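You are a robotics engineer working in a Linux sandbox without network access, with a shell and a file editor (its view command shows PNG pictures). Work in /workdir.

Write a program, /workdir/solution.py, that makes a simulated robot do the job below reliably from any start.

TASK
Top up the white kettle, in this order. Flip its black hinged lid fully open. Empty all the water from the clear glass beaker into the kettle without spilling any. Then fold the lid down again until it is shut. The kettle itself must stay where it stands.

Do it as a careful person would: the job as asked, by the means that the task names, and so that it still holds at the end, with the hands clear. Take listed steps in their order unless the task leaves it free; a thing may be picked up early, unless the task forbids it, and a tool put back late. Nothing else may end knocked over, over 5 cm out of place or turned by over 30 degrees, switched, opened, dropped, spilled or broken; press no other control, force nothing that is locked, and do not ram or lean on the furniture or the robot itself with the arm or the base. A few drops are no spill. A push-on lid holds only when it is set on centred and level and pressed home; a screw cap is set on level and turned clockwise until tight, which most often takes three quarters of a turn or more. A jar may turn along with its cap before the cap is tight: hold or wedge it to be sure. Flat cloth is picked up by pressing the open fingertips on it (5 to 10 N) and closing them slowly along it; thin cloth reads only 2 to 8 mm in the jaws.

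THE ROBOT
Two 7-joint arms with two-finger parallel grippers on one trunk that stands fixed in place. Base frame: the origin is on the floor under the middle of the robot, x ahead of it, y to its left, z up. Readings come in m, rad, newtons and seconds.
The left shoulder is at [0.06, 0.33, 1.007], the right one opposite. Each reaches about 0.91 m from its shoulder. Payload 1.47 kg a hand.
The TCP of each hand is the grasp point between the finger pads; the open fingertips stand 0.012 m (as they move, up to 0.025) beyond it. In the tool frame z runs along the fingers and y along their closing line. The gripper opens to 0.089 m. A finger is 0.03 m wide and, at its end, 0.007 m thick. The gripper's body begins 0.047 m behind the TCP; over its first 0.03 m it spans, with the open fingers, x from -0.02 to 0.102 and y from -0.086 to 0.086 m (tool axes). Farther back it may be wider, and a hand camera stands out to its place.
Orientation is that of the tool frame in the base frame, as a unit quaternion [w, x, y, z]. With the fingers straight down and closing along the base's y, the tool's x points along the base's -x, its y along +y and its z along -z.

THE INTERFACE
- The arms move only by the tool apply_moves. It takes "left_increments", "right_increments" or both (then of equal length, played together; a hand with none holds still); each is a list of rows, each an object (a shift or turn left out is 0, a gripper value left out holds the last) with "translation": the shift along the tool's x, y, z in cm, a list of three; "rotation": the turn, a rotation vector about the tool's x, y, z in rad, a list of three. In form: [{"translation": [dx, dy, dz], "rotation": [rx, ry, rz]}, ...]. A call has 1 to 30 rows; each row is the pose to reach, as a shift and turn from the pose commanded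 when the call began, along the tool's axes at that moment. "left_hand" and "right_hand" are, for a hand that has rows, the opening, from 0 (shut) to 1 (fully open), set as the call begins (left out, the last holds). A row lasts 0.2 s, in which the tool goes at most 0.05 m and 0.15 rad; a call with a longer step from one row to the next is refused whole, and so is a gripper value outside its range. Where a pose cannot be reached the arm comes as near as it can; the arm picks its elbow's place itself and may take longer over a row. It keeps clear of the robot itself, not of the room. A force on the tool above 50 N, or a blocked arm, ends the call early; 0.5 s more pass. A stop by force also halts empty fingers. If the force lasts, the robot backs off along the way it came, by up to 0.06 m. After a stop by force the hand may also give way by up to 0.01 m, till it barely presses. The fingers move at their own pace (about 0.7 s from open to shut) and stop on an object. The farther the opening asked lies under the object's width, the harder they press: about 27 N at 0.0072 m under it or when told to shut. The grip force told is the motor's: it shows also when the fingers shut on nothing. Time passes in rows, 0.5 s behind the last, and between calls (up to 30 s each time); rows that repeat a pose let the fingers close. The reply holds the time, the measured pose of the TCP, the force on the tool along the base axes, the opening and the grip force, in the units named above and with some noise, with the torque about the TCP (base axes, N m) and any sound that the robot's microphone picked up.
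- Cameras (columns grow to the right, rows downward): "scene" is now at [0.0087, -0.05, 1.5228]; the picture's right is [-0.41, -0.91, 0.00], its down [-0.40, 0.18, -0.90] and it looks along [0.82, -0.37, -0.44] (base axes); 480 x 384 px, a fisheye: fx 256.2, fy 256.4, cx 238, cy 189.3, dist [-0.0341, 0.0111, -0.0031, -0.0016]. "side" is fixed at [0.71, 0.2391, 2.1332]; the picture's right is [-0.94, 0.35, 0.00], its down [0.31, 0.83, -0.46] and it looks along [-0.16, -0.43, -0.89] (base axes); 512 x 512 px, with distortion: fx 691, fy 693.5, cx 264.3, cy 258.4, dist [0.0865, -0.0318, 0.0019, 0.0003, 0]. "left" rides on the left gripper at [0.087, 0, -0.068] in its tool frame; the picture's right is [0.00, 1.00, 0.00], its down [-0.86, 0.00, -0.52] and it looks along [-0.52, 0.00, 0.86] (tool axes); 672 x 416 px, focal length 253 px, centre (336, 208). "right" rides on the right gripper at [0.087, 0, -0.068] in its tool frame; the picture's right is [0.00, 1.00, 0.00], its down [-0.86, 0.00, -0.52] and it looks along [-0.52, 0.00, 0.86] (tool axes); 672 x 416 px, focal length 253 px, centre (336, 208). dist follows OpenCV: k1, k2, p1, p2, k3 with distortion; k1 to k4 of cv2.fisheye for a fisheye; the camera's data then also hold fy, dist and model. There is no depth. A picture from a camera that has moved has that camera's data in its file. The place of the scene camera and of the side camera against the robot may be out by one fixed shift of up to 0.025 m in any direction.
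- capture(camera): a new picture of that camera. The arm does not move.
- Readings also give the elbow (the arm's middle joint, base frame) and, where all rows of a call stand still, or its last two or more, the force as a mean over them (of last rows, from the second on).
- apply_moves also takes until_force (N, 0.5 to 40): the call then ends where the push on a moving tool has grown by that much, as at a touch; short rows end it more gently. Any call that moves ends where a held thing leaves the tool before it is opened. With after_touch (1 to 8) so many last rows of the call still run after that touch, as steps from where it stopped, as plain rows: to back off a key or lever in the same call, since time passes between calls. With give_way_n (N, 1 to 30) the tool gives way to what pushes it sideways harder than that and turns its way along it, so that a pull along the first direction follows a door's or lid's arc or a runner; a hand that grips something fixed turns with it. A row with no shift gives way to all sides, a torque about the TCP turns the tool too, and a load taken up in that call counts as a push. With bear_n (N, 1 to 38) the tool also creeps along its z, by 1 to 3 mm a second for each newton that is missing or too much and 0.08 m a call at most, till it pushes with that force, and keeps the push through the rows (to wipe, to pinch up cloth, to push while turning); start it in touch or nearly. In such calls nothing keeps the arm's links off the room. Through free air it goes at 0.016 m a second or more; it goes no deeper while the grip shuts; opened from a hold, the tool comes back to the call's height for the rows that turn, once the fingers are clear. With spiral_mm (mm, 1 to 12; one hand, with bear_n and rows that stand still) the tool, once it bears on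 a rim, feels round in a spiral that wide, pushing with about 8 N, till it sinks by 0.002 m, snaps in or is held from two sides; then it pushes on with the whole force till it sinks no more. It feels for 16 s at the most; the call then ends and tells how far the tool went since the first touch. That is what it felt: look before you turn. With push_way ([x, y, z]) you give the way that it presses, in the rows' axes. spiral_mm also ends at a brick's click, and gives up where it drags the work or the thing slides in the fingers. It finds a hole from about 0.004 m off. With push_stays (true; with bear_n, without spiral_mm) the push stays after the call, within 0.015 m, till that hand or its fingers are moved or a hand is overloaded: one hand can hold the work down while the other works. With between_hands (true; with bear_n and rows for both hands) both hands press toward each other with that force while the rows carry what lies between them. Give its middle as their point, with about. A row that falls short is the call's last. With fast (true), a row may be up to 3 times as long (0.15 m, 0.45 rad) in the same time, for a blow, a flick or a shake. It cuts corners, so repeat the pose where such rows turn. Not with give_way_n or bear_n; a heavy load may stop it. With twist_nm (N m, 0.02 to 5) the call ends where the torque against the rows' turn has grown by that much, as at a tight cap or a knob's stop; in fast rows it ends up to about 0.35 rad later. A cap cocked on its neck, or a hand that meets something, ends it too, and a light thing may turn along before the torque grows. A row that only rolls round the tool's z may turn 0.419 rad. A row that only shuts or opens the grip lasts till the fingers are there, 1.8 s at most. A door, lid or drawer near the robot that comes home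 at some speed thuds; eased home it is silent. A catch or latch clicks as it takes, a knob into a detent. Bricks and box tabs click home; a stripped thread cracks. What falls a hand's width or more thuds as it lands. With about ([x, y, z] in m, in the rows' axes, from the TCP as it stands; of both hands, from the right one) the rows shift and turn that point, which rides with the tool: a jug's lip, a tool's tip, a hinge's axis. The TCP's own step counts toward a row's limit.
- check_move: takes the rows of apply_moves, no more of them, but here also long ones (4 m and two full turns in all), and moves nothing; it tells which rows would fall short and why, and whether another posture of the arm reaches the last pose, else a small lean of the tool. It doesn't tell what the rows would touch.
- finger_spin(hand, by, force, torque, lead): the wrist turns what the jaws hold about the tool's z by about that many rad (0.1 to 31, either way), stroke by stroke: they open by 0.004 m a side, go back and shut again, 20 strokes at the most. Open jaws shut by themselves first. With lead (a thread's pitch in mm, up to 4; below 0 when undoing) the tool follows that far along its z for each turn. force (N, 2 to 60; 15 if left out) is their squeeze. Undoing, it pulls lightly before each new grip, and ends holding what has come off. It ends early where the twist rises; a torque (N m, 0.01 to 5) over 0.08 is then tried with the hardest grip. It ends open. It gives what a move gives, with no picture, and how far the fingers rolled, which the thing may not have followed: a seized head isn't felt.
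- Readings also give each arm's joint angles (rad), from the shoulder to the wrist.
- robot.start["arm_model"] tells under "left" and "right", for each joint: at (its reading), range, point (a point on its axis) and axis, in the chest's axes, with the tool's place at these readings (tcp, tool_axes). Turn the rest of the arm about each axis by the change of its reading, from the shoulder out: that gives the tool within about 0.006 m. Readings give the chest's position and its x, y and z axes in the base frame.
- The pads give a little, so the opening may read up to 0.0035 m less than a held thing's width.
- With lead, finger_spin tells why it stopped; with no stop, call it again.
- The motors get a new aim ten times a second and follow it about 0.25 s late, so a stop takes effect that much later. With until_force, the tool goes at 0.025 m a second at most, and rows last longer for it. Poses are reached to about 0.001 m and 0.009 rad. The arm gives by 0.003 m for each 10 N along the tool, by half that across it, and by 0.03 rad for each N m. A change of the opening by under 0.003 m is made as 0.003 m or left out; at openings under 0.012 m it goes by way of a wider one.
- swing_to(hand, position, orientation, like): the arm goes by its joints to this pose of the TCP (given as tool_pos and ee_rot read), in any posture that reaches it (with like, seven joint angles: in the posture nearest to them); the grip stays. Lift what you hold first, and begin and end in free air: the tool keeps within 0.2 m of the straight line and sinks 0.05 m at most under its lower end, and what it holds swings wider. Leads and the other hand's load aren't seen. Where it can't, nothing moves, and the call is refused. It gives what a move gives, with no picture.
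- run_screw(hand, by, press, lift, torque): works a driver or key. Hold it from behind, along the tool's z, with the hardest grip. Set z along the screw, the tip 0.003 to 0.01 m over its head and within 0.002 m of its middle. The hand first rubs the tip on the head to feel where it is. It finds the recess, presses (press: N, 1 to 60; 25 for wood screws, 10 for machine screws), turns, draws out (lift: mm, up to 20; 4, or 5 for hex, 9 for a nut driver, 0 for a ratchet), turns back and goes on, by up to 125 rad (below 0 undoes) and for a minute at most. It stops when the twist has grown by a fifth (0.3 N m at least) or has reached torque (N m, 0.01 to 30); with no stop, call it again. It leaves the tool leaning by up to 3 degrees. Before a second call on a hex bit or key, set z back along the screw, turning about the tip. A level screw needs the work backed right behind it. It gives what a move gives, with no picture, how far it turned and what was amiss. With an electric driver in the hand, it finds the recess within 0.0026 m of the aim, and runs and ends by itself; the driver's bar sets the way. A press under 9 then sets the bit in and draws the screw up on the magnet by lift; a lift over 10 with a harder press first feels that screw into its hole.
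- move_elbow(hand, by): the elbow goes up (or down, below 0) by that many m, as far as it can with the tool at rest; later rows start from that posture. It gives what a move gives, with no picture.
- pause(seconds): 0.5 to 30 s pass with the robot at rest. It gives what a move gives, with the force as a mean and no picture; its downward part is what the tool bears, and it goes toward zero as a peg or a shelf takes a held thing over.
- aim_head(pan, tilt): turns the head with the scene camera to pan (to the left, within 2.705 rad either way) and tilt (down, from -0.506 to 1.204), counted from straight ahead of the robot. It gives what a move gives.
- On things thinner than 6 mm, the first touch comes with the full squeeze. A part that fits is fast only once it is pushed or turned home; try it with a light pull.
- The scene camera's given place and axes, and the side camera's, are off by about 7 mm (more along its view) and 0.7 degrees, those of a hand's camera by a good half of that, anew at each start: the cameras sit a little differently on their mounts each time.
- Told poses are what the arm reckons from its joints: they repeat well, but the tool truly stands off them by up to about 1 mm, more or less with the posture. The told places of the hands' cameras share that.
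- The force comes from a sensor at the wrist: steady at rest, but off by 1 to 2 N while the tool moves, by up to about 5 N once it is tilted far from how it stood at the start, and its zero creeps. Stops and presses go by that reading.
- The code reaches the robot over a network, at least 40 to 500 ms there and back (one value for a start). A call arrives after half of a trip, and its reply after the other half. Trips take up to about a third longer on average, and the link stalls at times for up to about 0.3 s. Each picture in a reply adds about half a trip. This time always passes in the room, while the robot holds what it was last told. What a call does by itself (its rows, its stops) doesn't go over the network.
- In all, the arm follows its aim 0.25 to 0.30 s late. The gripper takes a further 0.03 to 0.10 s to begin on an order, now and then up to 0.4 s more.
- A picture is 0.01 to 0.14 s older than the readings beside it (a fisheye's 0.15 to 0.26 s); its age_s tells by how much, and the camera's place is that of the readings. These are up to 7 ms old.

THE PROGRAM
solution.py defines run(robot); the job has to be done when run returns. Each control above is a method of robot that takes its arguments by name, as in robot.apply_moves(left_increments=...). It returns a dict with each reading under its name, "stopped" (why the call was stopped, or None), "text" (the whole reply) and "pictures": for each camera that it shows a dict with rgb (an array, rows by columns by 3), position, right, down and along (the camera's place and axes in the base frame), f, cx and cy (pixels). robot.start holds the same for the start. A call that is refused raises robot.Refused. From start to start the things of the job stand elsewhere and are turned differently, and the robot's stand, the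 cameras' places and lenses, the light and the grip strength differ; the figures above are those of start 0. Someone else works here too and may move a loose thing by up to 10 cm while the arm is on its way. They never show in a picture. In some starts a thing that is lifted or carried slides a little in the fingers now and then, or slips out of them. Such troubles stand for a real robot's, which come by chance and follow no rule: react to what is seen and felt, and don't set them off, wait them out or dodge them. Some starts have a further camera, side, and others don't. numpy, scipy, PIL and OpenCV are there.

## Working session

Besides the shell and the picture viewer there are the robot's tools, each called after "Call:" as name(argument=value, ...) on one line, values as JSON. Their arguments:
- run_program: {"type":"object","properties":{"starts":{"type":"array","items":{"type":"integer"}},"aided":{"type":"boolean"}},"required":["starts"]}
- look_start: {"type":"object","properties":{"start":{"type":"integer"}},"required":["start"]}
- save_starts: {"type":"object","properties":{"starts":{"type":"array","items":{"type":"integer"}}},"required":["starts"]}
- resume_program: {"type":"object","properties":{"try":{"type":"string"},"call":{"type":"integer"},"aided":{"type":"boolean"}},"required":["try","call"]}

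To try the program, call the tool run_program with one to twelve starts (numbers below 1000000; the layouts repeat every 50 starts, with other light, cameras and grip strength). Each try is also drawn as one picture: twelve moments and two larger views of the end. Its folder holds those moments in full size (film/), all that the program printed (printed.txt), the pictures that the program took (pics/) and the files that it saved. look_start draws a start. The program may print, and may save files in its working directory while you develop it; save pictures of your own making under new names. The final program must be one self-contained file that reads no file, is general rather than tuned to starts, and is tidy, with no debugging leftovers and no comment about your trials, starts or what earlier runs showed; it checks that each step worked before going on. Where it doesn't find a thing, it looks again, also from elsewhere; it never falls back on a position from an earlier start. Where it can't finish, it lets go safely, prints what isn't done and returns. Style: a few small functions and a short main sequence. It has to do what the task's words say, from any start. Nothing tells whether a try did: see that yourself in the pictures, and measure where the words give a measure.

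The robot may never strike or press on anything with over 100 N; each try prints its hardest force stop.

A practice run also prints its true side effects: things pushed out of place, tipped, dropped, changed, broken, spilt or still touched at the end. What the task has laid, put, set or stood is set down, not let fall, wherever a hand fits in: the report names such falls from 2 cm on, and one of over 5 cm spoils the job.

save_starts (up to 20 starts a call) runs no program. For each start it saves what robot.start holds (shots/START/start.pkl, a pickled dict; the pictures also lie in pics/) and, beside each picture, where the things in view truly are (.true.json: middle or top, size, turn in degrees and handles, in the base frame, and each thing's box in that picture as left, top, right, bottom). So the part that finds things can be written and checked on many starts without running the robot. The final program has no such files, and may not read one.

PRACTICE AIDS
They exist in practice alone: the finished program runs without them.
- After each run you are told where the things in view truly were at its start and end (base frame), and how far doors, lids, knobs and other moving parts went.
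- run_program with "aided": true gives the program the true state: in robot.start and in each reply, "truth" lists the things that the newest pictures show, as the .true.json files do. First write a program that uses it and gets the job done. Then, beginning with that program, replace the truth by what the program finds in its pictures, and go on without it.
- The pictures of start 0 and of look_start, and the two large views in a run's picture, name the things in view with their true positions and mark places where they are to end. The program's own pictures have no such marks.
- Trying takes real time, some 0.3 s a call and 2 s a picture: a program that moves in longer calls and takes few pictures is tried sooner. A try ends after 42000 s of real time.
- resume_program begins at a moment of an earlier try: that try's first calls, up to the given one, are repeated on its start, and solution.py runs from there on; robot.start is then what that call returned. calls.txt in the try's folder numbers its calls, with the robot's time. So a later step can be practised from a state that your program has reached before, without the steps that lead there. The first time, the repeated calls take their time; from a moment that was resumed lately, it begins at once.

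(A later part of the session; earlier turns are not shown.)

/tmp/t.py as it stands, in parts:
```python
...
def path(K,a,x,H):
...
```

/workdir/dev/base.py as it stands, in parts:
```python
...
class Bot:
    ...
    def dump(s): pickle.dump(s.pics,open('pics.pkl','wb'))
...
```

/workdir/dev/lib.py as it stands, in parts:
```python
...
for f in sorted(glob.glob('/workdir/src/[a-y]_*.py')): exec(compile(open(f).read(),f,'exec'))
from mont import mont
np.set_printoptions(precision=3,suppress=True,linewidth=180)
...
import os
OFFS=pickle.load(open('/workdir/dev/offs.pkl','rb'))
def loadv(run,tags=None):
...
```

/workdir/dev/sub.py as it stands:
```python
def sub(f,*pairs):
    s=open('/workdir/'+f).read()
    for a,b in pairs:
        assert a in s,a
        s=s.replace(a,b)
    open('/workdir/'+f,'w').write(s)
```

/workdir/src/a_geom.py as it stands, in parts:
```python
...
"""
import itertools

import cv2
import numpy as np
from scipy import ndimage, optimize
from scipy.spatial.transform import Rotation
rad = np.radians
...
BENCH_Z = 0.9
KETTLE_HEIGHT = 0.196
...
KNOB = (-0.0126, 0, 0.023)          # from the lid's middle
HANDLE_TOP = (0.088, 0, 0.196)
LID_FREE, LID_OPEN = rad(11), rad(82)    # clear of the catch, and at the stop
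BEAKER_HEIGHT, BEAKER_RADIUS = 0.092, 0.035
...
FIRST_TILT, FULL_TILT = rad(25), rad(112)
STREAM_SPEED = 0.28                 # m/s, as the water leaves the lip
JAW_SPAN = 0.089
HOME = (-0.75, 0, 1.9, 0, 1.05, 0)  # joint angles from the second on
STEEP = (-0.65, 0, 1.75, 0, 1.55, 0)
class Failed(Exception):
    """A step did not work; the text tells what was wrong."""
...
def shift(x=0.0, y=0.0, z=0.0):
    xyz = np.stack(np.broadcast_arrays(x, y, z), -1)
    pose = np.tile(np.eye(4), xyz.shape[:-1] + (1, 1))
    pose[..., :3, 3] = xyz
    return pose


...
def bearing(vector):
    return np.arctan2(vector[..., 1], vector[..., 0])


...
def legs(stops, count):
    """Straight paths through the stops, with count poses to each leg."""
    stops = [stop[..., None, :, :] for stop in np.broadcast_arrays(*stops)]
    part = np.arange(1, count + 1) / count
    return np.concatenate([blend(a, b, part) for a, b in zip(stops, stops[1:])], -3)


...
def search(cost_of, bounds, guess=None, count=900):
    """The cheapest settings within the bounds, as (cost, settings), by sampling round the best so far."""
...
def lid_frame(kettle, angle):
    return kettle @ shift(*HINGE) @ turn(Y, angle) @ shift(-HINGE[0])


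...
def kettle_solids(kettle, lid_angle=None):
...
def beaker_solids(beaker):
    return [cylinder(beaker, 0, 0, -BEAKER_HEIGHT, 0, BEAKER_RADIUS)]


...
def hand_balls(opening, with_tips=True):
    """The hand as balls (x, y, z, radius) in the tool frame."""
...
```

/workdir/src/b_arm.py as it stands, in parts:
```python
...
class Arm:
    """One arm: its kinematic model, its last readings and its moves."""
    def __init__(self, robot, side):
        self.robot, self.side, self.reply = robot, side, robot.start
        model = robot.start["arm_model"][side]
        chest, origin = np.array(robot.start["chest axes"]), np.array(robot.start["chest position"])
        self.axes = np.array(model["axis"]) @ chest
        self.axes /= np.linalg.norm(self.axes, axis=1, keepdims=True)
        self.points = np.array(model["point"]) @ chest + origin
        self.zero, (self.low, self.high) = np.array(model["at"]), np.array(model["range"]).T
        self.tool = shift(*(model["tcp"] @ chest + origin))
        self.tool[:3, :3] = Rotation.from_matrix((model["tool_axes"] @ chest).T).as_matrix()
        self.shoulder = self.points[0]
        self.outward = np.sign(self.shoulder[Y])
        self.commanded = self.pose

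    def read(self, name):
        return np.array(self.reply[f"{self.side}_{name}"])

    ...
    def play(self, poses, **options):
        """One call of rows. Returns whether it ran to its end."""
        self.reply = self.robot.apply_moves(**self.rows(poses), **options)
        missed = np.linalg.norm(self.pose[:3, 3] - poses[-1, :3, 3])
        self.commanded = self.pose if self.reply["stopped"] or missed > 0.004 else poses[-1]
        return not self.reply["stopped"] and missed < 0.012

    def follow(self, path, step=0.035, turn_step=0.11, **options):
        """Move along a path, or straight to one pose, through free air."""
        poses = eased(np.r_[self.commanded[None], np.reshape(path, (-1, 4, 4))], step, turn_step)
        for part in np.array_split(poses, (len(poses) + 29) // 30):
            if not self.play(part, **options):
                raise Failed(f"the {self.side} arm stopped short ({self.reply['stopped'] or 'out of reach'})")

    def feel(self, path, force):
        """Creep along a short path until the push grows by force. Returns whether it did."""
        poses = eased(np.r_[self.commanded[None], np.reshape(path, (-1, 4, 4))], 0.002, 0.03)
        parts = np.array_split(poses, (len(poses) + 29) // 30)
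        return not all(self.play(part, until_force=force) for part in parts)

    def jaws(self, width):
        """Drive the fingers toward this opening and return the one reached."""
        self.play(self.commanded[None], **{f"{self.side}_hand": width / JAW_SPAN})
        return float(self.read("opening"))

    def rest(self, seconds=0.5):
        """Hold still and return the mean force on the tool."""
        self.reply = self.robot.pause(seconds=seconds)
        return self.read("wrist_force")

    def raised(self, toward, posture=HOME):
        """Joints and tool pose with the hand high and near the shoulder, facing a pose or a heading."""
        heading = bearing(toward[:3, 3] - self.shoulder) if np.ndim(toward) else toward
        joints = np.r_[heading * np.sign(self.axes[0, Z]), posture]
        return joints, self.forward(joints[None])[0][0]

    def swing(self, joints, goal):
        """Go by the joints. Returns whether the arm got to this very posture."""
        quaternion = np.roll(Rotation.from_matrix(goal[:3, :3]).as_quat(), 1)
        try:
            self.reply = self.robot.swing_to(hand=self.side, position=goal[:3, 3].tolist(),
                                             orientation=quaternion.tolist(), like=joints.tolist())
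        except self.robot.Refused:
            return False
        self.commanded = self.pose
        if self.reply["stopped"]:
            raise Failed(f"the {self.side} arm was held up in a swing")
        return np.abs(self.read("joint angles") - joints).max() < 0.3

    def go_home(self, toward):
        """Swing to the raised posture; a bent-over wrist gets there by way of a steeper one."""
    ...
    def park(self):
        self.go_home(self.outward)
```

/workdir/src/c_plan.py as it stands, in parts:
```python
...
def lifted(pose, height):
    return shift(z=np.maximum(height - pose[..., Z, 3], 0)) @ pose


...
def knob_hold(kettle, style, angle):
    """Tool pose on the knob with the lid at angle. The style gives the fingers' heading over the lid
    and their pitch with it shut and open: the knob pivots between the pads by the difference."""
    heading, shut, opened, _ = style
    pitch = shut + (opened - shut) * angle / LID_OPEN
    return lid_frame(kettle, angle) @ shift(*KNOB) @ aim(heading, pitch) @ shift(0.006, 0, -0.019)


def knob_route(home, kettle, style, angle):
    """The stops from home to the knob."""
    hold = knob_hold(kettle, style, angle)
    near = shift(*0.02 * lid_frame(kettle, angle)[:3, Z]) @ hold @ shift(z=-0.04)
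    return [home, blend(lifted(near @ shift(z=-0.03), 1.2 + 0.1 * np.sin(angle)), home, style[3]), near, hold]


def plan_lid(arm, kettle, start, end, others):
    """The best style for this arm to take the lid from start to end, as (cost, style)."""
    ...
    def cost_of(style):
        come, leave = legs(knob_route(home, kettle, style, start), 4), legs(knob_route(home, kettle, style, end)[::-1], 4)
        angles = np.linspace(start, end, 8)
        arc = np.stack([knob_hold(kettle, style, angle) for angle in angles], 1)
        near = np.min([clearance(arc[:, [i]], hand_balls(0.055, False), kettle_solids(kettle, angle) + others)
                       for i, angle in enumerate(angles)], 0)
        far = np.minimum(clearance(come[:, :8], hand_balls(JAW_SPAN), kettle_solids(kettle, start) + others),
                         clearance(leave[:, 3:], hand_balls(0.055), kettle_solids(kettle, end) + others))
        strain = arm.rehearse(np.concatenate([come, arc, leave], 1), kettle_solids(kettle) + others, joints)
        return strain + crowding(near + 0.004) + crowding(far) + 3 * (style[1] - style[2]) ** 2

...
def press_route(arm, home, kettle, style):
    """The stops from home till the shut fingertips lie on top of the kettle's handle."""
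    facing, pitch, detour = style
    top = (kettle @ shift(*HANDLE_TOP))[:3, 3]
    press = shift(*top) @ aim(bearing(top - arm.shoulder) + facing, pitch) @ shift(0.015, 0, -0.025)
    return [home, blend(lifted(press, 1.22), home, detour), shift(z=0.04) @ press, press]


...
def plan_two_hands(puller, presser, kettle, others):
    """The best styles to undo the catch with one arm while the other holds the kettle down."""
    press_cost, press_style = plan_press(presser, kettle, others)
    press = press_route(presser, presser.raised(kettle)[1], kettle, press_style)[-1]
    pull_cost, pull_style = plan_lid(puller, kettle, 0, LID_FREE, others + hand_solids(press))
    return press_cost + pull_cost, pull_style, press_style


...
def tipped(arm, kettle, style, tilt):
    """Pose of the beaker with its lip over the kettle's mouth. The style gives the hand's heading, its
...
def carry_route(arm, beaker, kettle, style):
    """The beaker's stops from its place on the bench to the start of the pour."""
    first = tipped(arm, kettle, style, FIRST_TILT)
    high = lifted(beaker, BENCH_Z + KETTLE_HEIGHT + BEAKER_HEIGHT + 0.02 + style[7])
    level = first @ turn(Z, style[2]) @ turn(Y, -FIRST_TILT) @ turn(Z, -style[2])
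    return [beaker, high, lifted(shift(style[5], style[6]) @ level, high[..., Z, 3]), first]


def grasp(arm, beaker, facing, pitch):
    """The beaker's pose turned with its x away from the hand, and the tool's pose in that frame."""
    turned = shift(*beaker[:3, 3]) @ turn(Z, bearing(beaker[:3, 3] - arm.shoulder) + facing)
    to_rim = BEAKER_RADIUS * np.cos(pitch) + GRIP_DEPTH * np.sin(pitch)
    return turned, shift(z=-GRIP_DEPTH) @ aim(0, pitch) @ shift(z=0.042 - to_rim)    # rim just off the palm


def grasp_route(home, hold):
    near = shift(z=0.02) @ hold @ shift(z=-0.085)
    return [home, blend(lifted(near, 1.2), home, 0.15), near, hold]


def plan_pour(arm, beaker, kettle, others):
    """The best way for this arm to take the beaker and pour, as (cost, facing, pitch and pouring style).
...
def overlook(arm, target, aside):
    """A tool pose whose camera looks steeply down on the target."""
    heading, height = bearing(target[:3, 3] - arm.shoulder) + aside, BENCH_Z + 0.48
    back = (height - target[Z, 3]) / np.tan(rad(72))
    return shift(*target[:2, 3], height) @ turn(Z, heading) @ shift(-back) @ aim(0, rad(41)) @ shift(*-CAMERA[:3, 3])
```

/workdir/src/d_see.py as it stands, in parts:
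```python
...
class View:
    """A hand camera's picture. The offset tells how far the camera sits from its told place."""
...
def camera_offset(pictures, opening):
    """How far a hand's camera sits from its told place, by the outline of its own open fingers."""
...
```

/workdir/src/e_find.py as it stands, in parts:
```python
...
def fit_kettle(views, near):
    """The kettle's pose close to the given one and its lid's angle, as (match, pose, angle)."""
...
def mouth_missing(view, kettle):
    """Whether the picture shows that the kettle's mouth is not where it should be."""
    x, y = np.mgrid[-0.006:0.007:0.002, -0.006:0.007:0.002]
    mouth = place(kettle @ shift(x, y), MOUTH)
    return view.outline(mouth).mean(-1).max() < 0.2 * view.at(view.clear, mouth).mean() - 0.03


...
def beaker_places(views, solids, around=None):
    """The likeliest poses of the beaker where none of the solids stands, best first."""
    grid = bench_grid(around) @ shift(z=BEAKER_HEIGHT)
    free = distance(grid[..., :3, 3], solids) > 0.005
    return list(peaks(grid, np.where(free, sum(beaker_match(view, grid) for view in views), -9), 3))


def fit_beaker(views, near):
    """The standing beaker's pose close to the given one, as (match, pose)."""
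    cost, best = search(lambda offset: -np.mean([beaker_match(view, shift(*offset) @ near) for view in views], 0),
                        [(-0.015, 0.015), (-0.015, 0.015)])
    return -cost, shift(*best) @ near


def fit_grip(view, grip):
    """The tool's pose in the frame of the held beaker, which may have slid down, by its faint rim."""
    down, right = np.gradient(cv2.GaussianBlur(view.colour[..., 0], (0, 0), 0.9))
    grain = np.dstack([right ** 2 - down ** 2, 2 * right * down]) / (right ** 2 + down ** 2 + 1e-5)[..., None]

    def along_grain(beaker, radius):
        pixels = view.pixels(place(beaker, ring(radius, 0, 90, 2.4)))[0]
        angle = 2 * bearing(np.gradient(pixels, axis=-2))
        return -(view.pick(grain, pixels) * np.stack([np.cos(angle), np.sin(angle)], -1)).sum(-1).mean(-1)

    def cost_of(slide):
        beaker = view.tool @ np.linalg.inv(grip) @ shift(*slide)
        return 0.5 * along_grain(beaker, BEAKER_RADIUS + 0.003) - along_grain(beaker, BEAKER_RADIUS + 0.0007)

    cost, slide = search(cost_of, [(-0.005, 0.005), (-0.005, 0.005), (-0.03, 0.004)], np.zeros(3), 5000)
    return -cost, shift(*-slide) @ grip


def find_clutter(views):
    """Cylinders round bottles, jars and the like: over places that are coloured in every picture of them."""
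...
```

```bash
cd /workdir && export OMP_NUM_THREADS=1 && python - <<'E'
import sys; sys.path.insert(0,'dev')
from sub import sub
sub('src/a_geom.py',("import itertools\n","from contextlib import suppress\n"),("import ndimage, optimize","import ndimage"),
 ("LID_FREE, LID_OPEN = rad(11), rad(82)    # clear of the catch, and at the stop",
  "LID_AJAR, LID_FREE = rad(3), rad(11)    # lying on the catch, and clear of it\nLID_OPEN = rad(82)"),
 ("JAW_SPAN = 0.089\n","JAW_SPAN, JAWS_ROUND_KNOB = 0.089, 0.055\n"))
s=open('src/c_plan.py').read().replace('hand_balls(0.055','hand_balls(JAWS_ROUND_KNOB'); open('src/c_plan.py','w').write(s)
sub('src/b_arm.py',("        self.commanded = self.pose\n\n    def read","        self.commanded, self.camera_offset = self.pose, None\n\n    def read"),
("""    def jaws(self, width):""","""    def strain(self, poses, limit):
        \"\"\"Go through close poses one by one until a click or a resistance of limit. Returns which, if any.\"\"\"
        before = self.rest()
        for pose in poses:
            way = pose[:3, 3] - self.commanded[:3, 3]
            self.play(pose[None])
            if "click" in str(self.reply.get("heard")):
                return "click"
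            if self.reply["stopped"] or (before - self.read("wrist_force")) @ way > limit * np.linalg.norm(way):
                return "resistance"
        return None

    def jaws(self, width):"""),
("""    def raised(self""","""    def holds_beaker(self):
        return abs(self.read("opening") - 2 * BEAKER_RADIUS) < 0.007

    def picture(self):
        return self.robot.capture(camera=self.side)["pictures"][self.side]

    def look(self):
        return View(self.picture(), self.camera_offset, float(self.read("opening")))

    def raised(self"""),
("""        quaternion = np.roll(""","""        if np.abs(self.read("joint angles") - joints).max() < 0.03:
            return True
        quaternion = np.roll("""),
("""        self.go_home(self.outward)
""","""        self.go_home(self.outward)

    def withdraw(self):
        \"\"\"From wherever a step broke off: set down what is held, let go, back off and rise.\"\"\"
        self.rest()
        if self.holds_beaker():
            self.feel(shift(z=BENCH_Z + 0.03 - self.commanded[Z, 3]) @ self.commanded, 2)
        self.jaws(min(self.read("opening") + 0.03, JAW_SPAN))
        if self.commanded[Z, 3] < BENCH_Z + 0.36:
            back = self.commanded @ shift(z=-0.05)
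            with suppress(Failed):
                self.follow([back, lifted(back, BENCH_Z + 0.38)], 0.02)
        self.jaws(JAW_SPAN)
"""))
sub('src/e_find.py',("    cost, slide = search(cost_of, [(-0.005, 0.005), (-0.005, 0.005), (-0.03, 0.004)], np.zeros(3), 5000)\n    return -cost, shift(*-slide) @ grip",
"    slide = search(cost_of, [(-0.005, 0.005), (-0.005, 0.005), (-0.03, 0.004)], np.zeros(3), 5000)[1]\n    return shift(*-slide) @ grip"))
E
cat > src/f_scene.py <<'E'
class Scene:
    """The two arms, and what their cameras have told of the bench."""

    def __init__(self, robot):
        self.arms = [Arm(robot, side) for side in ("left", "right")]
        pan = robot.start["head pan, tilt"][0]
        self.work = 0.7 * np.array([np.cos(pan), np.sin(pan), 0])
        self.views, self.kettle_views, self.clutter = [], [], []
        self.kettle, self.lid, self.beaker, self.poured = None, 0.0, None, False

    def obstacles(self):
        """The clutter that an arm could meet at the kettle or the beaker."""
        return [solid for solid in self.clutter
                if min(np.linalg.norm((solid[0] - pose)[:2, 3]) for pose in (self.kettle, self.beaker)) < 0.4]

    def bring(self, arm, toward):
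        """Raise one arm toward a pose or a heading, with the other parked out of its way."""
        for other in self.arms:
            if other is not arm:
                other.park()
        arm.go_home(toward)

    def sweep(self, spread):
        """Look over the bench with each hand in turn, at these headings from that of the work."""
        self.views = []
        for arm in self.arms:
            middle, pictures = np.clip(arm.outward * bearing(self.work - arm.shoulder), -0.35, 1.4), []
            for heading in np.unique(np.clip(middle + spread, -0.75, 1.8))[::-1]:
                self.bring(arm, arm.outward * heading)
                pictures.append(arm.picture())
            arm.camera_offset = camera_offset(pictures, JAW_SPAN)
            self.views += [View(picture, arm.camera_offset, JAW_SPAN) for picture in pictures]

    def look_down(self, target):
        """Two views of the target from above, by the nearer hand."""
        arm = min(self.arms, key=lambda arm: np.linalg.norm(arm.shoulder - target[:3, 3]))
        self.bring(arm, target)
        views = []
        for aside in (-0.5, 0.5):
            with suppress(Failed):
                arm.follow(overlook(arm, target, aside))
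            views.append(arm.look())
        self.views = self.views + views
        return views

    def glances(self, last, places, height):
        """Views from above, each with the likeliest pose in them: first of where a thing
        was last seen or seems to be, then of where it seems to be after a wider sweep."""
        for wide in (False, True):
            if wide:
                self.sweep(np.arange(-1.5, 1.6, 0.5))
            for hint in places(self.views) if wide or last is None else [last]:
                views = self.look_down(lifted(hint, BENCH_Z + height))
                yield views, places(views, hint)[0]

    def find_kettle(self):
        for views, near in self.glances(self.kettle, kettle_places, KETTLE_HEIGHT):
            match, kettle, lid = fit_kettle(views, near)
            if match > 0.15:
                self.kettle, self.lid, self.kettle_views = kettle, lid if lid > rad(8) else 0.0, views
                return
        raise Failed("the kettle is nowhere to be seen")

    def find_beaker(self):
        def places(views, around=None):
            self.clutter = find_clutter(self.views)
            return beaker_places(views, self.clutter + kettle_solids(self.kettle), around)

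        for views, near in self.glances(self.beaker, places, BEAKER_HEIGHT):
            match, beaker = fit_beaker(views, near)
            if match > 0.3:
                self.beaker = beaker
                return
        raise Failed("no standing beaker is to be seen")

    def confirm_kettle(self, view):
        """Refine the kettle's pose by a close view, which has to show the knob where it is expected."""
        match, kettle, lid = fit_kettle([view], self.kettle)
        moved = (lid_frame(kettle, lid) - lid_frame(self.kettle, self.lid)) @ (*KNOB, 1)
        if match < 0.13 or np.linalg.norm(moved) > 0.018:
            raise Failed("the kettle is no longer where it was seen")
        _, self.kettle, lid = fit_kettle(self.kettle_views + [view], self.kettle)
        self.lid = lid if self.lid else 0.0

    def confirm_beaker(self, view):
        match, beaker = fit_beaker([view], self.beaker)
        if match < 0.25:
            raise Failed("the beaker is no longer where it was seen")
        self.beaker = beaker


E
cat > src/g_steps.py <<'E'
# ---------------------------------------------------------------- the job

def cheapest(plans, what):
    """Of plans that each begin with their cost, the rest of the best one."""
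    cost, *plan = min(plans, key=lambda plan: plan[0])
    if cost > COST_LIMIT:
        raise Failed(f"no arm has a safe way to {what}")
    return plan


def knob_arc(scene, style, start, end, step):
    """Tool poses that take the lid from one angle to another."""
    angles = np.linspace(start, end, int(abs(end - start) / rad(step)) + 2)[1:]
    return np.array([knob_hold(scene.kettle, style, angle) for angle in angles])


def near_knob(scene, arm, style):
    arm.go_home(scene.kettle)
    arm.follow(legs(knob_route(arm.commanded, scene.kettle, style, scene.lid)[:3], 6))


def take_knob(scene, arm, style):
    arm.jaws(JAWS_ROUND_KNOB)
    arm.follow(knob_route(arm.commanded, scene.kettle, style, scene.lid)[2:], 0.012)
    if not 0.016 < arm.jaws(0.013) < 0.032:
        raise Failed("the fingers missed the knob")


def leave_knob(scene, arm, style, angle):
    scene.lid = angle
    back = knob_route(arm.raised(scene.kettle)[1], scene.kettle, style, angle)[2::-1]
    arm.jaws(JAWS_ROUND_KNOB)
    arm.follow(back[0], 0.015)
    arm.follow(legs(back, 6))
    arm.jaws(JAW_SPAN)


def grip_lid(scene, end):
    """Take the knob with the arm that can best turn the lid to end. Returns that arm and its style."""
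    others = scene.obstacles() + beaker_solids(scene.beaker)
    style, arm = cheapest([(*plan_lid(arm, scene.kettle, scene.lid, end, others), arm) for arm in scene.arms],
                          "turn the lid")
    scene.bring(arm, scene.kettle)
    near_knob(scene, arm, style)
    scene.confirm_kettle(arm.look())
    take_knob(scene, arm, style)
    return arm, style


def lift_lid(scene):
    """Pull the lid up to its stop. Returns False, with the lid let go, if the kettle would rise with it."""
    arm, style = grip_lid(scene, LID_OPEN)
    if scene.lid < LID_FREE and arm.strain(knob_arc(scene, style, scene.lid, rad(9), 0.5), SAFE_PULL) == "resistance":
        arm.follow(knob_hold(scene.kettle, style, scene.lid), 0.003)
        leave_knob(scene, arm, style, scene.lid)
        return False
    nearly = max(scene.lid, LID_OPEN - rad(2))
    arm.follow(knob_arc(scene, style, max(scene.lid, rad(9)), nearly, 5), 0.012, 0.08)
    arm.strain(knob_arc(scene, style, nearly, LID_OPEN + rad(7), 1), 2.5)
    leave_knob(scene, arm, style, LID_OPEN)
    return True


def undo_catch(scene):
    """Pull the lid out of a stiff catch while the other hand holds the kettle down by its handle."""
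    others = scene.obstacles() + beaker_solids(scene.beaker)
    style, press_style, arm, helper = cheapest([(*plan_two_hands(*pair, scene.kettle, others), *pair)
                                                for pair in (scene.arms, scene.arms[::-1])], "hold the kettle down")
    scene.bring(helper, scene.kettle)
    helper.jaws(0)
    route = press_route(helper, helper.commanded, scene.kettle, press_style)
    helper.follow(legs(route[:3], 6))
    if not helper.feel(shift(z=-0.015) @ route[3], 3):
        raise Failed("the helping hand missed the handle")
    helper.strain(shift(z=-np.arange(1, 20) * 0.0008) @ helper.commanded, 16)
    near_knob(scene, arm, style)
    take_knob(scene, arm, style)
    stuck = arm.strain(knob_arc(scene, style, scene.lid, LID_FREE + rad(3), 0.7), 36) == "resistance"
    arm.follow(knob_hold(scene.kettle, style, LID_AJAR + rad(1)), 0.004)
    leave_knob(scene, arm, style, LID_AJAR)
    arm.park()
    helper.follow(route[2], 0.015)
    helper.follow(legs(route[2::-1], 6))
    helper.jaws(JAW_SPAN)
    if stuck:
        raise Failed("the catch does not give")


def survey(scene):
    for arm in scene.arms:
        arm.park()
    scene.sweep(np.array([-0.4, 0, 0.4]))
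    scene.find_kettle()
    scene.find_beaker()


def open_lid(scene):
    if scene.lid > LID_OPEN - rad(4):
        return
    if not lift_lid(scene):
        undo_catch(scene)
        lift_lid(scene)
    scene.find_kettle()
    if scene.lid <= LID_OPEN - rad(4):
        raise Failed(f"the lid stands at only {np.degrees(scene.lid):.0f} degrees")


def take_beaker(scene):
    """Grip the beaker. Returns the arm, the beaker's pose, the tool's pose in its frame and the pouring style."""
    settings, arm = cheapest([(*plan_pour(arm, scene.beaker, scene.kettle, scene.obstacles()), arm)
                              for arm in scene.arms], "pour")
    scene.bring(arm, scene.beaker)
    beaker, grip = grasp(arm, scene.beaker, *settings[:2])
    arm.follow(legs(grasp_route(arm.commanded, beaker @ grip)[:3], 6))
    scene.confirm_beaker(arm.look())
    beaker, grip = grasp(arm, scene.beaker, *settings[:2])
    arm.follow(grasp_route(arm.commanded, beaker @ grip)[2:], 0.015)
    arm.jaws(2 * BEAKER_RADIUS - 0.015)
    if not arm.holds_beaker():
        raise Failed("the fingers missed the beaker")
    return arm, beaker, grip, settings[2:]


def tip_out(arm, path):
    """Tip the beaker along the path, let it drain and come back; twice unless it has got lighter."""
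    arm.follow(path[0], 0.01)
    full = arm.rest(1)[Z]
    for _ in range(2):
        if not arm.play(path[1:]):
            raise Failed(f"the pour broke off ({arm.reply['stopped'] or 'out of reach'})")
        arm.rest(2.5)
        arm.follow(path[::-1])
        if arm.rest(1)[Z] > full + 0.25:
            return
    print("The beaker was turned over twice, though its weight hardly changed.")


def put_back(arm, path, grip):
    """Carry the beaker back along its path from wherever it is, set it down by touch and let go."""
    nearest = np.linalg.norm(path @ grip - arm.commanded, axis=(1, 2)).argmin()
    arm.follow(path[max(nearest, 2):1:-1] @ grip, 0.03, 0.1)
    hold = path[0] @ fit_grip(arm.look(), grip)
    arm.follow(shift(z=0.022) @ hold, 0.02)
    if not arm.feel(shift(z=-0.02) @ hold, 2):
        raise Failed("the beaker did not come to stand")
    arm.jaws(JAW_SPAN)
    back = grasp_route(arm.raised(path[0])[1], arm.commanded)[2::-1]
    arm.follow(back[0], 0.015)
    arm.follow(legs(back, 6))


def empty_beaker(scene):
    if scene.poured:
        return
    open_lid(scene)
    scene.find_beaker()
    arm, beaker, grip, style = take_beaker(scene)
    stops = carry_route(arm, beaker, scene.kettle, style)
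    pour = np.array([tipped(arm, scene.kettle, style, tilt) for tilt in np.linspace(FIRST_TILT, FULL_TILT, 16)])
    try:
        for stop in stops[1:]:
            arm.follow(legs([arm.commanded @ np.linalg.inv(grip), stop], 6) @ grip, 0.02, 0.07)
            view = arm.look()
            grip = fit_grip(view, grip)
            if not arm.holds_beaker() or grip[Z, 3] > -0.012:
                raise Failed("the beaker is sliding out of the fingers")
        if mouth_missing(view, scene.kettle):
            raise Failed("the kettle's mouth is not under the beaker")
        tip_out(arm, pour @ grip)
        scene.poured = True
    finally:
        arm.rest()
        if arm.holds_beaker():
            put_back(arm, np.r_[beaker[None], legs(stops, 6), pour[1:]], grip)


def shut_lid(scene):
    scene.find_kettle()
    arm, style = grip_lid(scene, 0)
    nearly = min(scene.lid, rad(7))
    arm.follow(knob_arc(scene, style, scene.lid, nearly, 5), 0.012, 0.08)
    latched = arm.strain(knob_arc(scene, style, nearly, rad(-11), 0.7), 36) == "click"
    leave_knob(scene, arm, style, 0.0)
    scene.find_kettle()
    if scene.lid or not latched:
        raise Failed("the lid has not clicked shut")


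def clear_hands(scene):
    for arm in scene.arms:
        arm.park()


def attempt(scene, step, refused):
    """Do a step. After a failure let go, look at the kettle anew and try again. Returns whether it worked."""
    for retry in range(4):
        try:
            if retry and scene.beaker is not None:
                scene.find_kettle()
            step(scene)
            return True
        except (Failed, refused) as reason:
            print(f"{step.__name__}: {reason}")
            for arm in scene.arms:
                with suppress(refused):
                    arm.withdraw()
    return False


def run(robot):
    scene = Scene(robot)
    steps = [survey, open_lid, empty_beaker, shut_lid, clear_hands]
    while steps and attempt(scene, steps[0], robot.Refused):
        steps.pop(0)
    print("Not done: " + ", ".join(step.__name__ for step in steps) if steps else "The kettle is topped up and shut.")
E
python - <<'E'
import sys; sys.path.insert(0,'/workdir/dev')
from sub import sub
sub('src/a_geom.py',("JAW_SPAN, JAWS","SAFE_PULL = 10                      # N on the knob; with more the kettle begins to rise\nCOST_LIMIT = 14                     # dearer plans touch something or strain the arm\nJAW_SPAN, JAWS"))
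E
for f in src/[a-f]_*.py; do python - "$f" <<'E'
import sys
f=sys.argv[1]; s=open(f).read().rstrip('\n')+'\n\n\n'; open(f,'w').write(s)
E
done
cat > dev/trace.py <<'E'


import pickle
PICS=[]; _T={}
np.set_printoptions(precision=3,suppress=True,linewidth=200)
def _wrap(o,name,f):
    g=getattr(o,name) if not isinstance(o,dict) else o[name]
    def w(*a,**k):
        r=g(*a,**k); f(r,*a,**k); return r
    w.__name__=name
    o.__setitem__(name,w) if isinstance(o,dict) else setattr(o,name,w)
def _pic(r,arm):
    PICS.append(dict(r,cam=arm.side,opening=float(arm.read('opening')),tag='%d'%len(PICS),offset=arm.camera_offset,time=arm.reply['time_s'])); pickle.dump(PICS,open('pics.pkl','wb'))
_wrap(Arm,'picture',_pic)
def _play(r,arm,poses,**k):
    m=np.linalg.norm(arm.pose[:3,3]-poses[-1,:3,3]); _T.setdefault('f',[]).append(arm.read('wrist_force'))
    if (arm.reply['stopped'] and 'until_force' not in k) or (m>0.004 and not arm.reply['stopped']): print('  !',arm.side,'%.0fs miss %.1f'%(arm.reply['time_s'],m*1000),arm.reply['text'][:200].split('\n')[0],arm.read('wrist_force'))
    if arm.reply.get('heard'): print('  heard',arm.reply['heard'],'%.0fs'%arm.reply['time_s'])
_wrap(Arm,'play',_play)
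_s=Arm.strain
def _strain(arm,poses,limit):
    _T['f']=[]; r=_s(arm,poses,limit); F=np.array(_T['f']); print('  strain',arm.side,limit,r,'%d/%d'%(len(F),len(poses)),'z',' '.join('%.0f'%z for z in F[:,2]),'end',F[-1].round(1)); return r
Arm.strain=_strain
_k=lambda k:'(%.3f %.3f %.1f)'%(k[0,3],k[1,3],np.degrees(bearing(k[:3,0])))
G=globals()
_wrap(G,'fit_kettle',lambda r,v,n:print('  K%d %.2f %s lid %.1f'%(len(v),r[0],_k(r[1]),np.degrees(r[2]))))
_wrap(G,'fit_beaker',lambda r,v,n:print('  B%d %.2f'%(len(v),r[0]),r[1][:2,3]))
_wrap(G,'fit_grip',lambda r,v,g:print('  slid',((g-r)[:3,3]*1000).round()))
_wrap(G,'cheapest',lambda r,p,w:print('  plan',w,np.round([x[0] for x in p],1),[x.side[0] if isinstance(x,Arm) else x.round(2).tolist() for x in r]))
_wrap(G,'attempt',lambda r,s,st,_:print(st.__name__,r,'%.0fs'%max(a.reply['time_s'] for a in s.arms),flush=True))
E
cat > mk.sh <<'E'
#!/bin/bash
cd /workdir; cat src/[a-y]_*.py > solution.py; for f in "$@"; do cat dev/$f.py >> solution.py; done; python -m pyflakes solution.py 2>/dev/null; python -c "import ast;ast.parse(open('solution.py').read())"; wc -l solution.py; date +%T
E
sed -i 's/^from mont import mont/from mont import mont\nfrom scipy import optimize/' dev/lib.py; ./mk.sh trace
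```

```text
1052 solution.py
22:43:26
```

Call:
run_program(starts=[10,29])

```text
start 10: the program crashed; ended at 20 s after 12 calls; force stops 0; side effects: none; picture: runs/017_start10/film.png
truly, at the start (base frame, m): kettle lid middle [0.667, 0.202, 1.099], turned to -0.0 degrees (shut 0.0, open 82.0); glass beaker middle [0.64, -0.218, 0.946], turned 94.0 degrees; kettle middle [0.66, 0.175, 0.998], turned -102.0 degrees
truly, at the end (base frame, m): kettle lid middle [0.667, 0.202, 1.099], turned to -0.0 degrees (shut 0.0, open 82.0); glass beaker middle [0.64, -0.218, 0.946], turned 94.0 degrees; kettle middle [0.66, 0.175, 0.998], turned -102.0 degrees
truly, parts that move: kettle lid turns from 0 (shut) to 82 (open) degrees: -0 at the start, -0 to -0 on the way, -0 at the end
Traceback (most recent call last):
  File "solution.py", line 1020, in run
    while steps and attempt(scene, steps[0], robot.Refused):
                    ~~~~~~~^^^^^^^^^^^^^^^^^^^^^^^^^^^^^^^^
  File "solution.py", line 1031, in w
    r=g(*a,**k); f(r,*a,**k); return r
  File "solution.py", line 1007, in attempt
    step(scene)
    ~~~~^^^^^^^
  File "solution.py", line 899, in survey
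    scene.sweep(np.array([-0.4, 0, 0.4]))
    ~~~~~~~~~~~^^^^^^^^^^^^^^^^^^^^^^^^^^
  File "solution.py", line 748, in sweep
    self.views += [View(picture, arm.camera_offset, JAW_SPAN) for picture in pictures]
                   ~~~~^^^^^^^^^^^^^^^^^^^^^^^^^^^^^^^^^^^^^^
  File "solution.py", line 542, in __init__
    self.hide_hand(opening)
    ~~~~~~~~~~~~~~^^^^^^^^^
  File "solution.py", line 550, in hide_hand
    corners = self.pixels(place(self.tool, finger * (1, side, 1)))[0]
              ~~~~~~~~~~~^^^^^^^^^^^^^^^^^^^^^^^^^^^^^^^^^^^^^^^^^
  File "solution.py", line 556, in pixels
    local = (points - self.pose[:3, 3]) @ self.pose[:3, :3]
             ~~~~~~~^~~~~~~~~~~~~~~~~~
ValueError: operands could not be broadcast together with shapes (8,3) (3,4)

start 29: the program crashed; ended at 23 s after 12 calls; force stops 0; side effects: none; picture: runs/017_start29/film.png
truly, at the start (base frame, m): kettle lid middle [0.67, 0.208, 1.099], turned to -0.0 degrees (shut 0.0, open 82.0); glass beaker middle [0.568, -0.106, 0.946], turned 150.0 degrees; kettle middle [0.646, 0.192, 0.998], turned -145.0 degrees
truly, at the end (base frame, m): kettle lid middle [0.67, 0.208, 1.099], turned to -0.0 degrees (shut 0.0, open 82.0); glass beaker middle [0.568, -0.106, 0.946], turned 150.0 degrees; kettle middle [0.646, 0.192, 0.998], turned -145.0 degrees
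truly, parts that move: kettle lid turns from 0 (shut) to 82 (open) degrees: -0 at the start, -0 to -0 on the way, -0 at the end; kettle switch turns from 0 (shut) to 14 (open) degrees: -0 at the start, -0 to -0 on the way, -0 at the end
Traceback (most recent call last):
  File "solution.py", line 1020, in run
    while steps and attempt(scene, steps[0], robot.Refused):
                    ~~~~~~~^^^^^^^^^^^^^^^^^^^^^^^^^^^^^^^^
  File "solution.py", line 1031, in w
    r=g(*a,**k); f(r,*a,**k); return r
  File "solution.py", line 1007, in attempt
    step(scene)
    ~~~~^^^^^^^
  File "solution.py", line 899, in survey
    scene.sweep(np.array([-0.4, 0, 0.4]))
    ~~~~~~~~~~~^^^^^^^^^^^^^^^^^^^^^^^^^^
  File "solution.py", line 748, in sweep
    self.views += [View(picture, arm.camera_offset, JAW_SPAN) for picture in pictures]
                   ~~~~^^^^^^^^^^^^^^^^^^^^^^^^^^^^^^^^^^^^^^
  File "solution.py", line 542, in __init__
    self.hide_hand(opening)
    ~~~~~~~~~~~~~~^^^^^^^^^
  File "solution.py", line 550, in hide_hand
    corners = self.pixels(place(self.tool, finger * (1, side, 1)))[0]
              ~~~~~~~~~~~^^^^^^^^^^^^^^^^^^^^^^^^^^^^^^^^^^^^^^^^^
  File "solution.py", line 556, in pixels
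    local = (points - self.pose[:3, 3]) @ self.pose[:3, :3]
             ~~~~~~~^~~~~~~~~~~~~~~~~~
ValueError: operands could not be broadcast together with shapes (8,3) (3,4)
```

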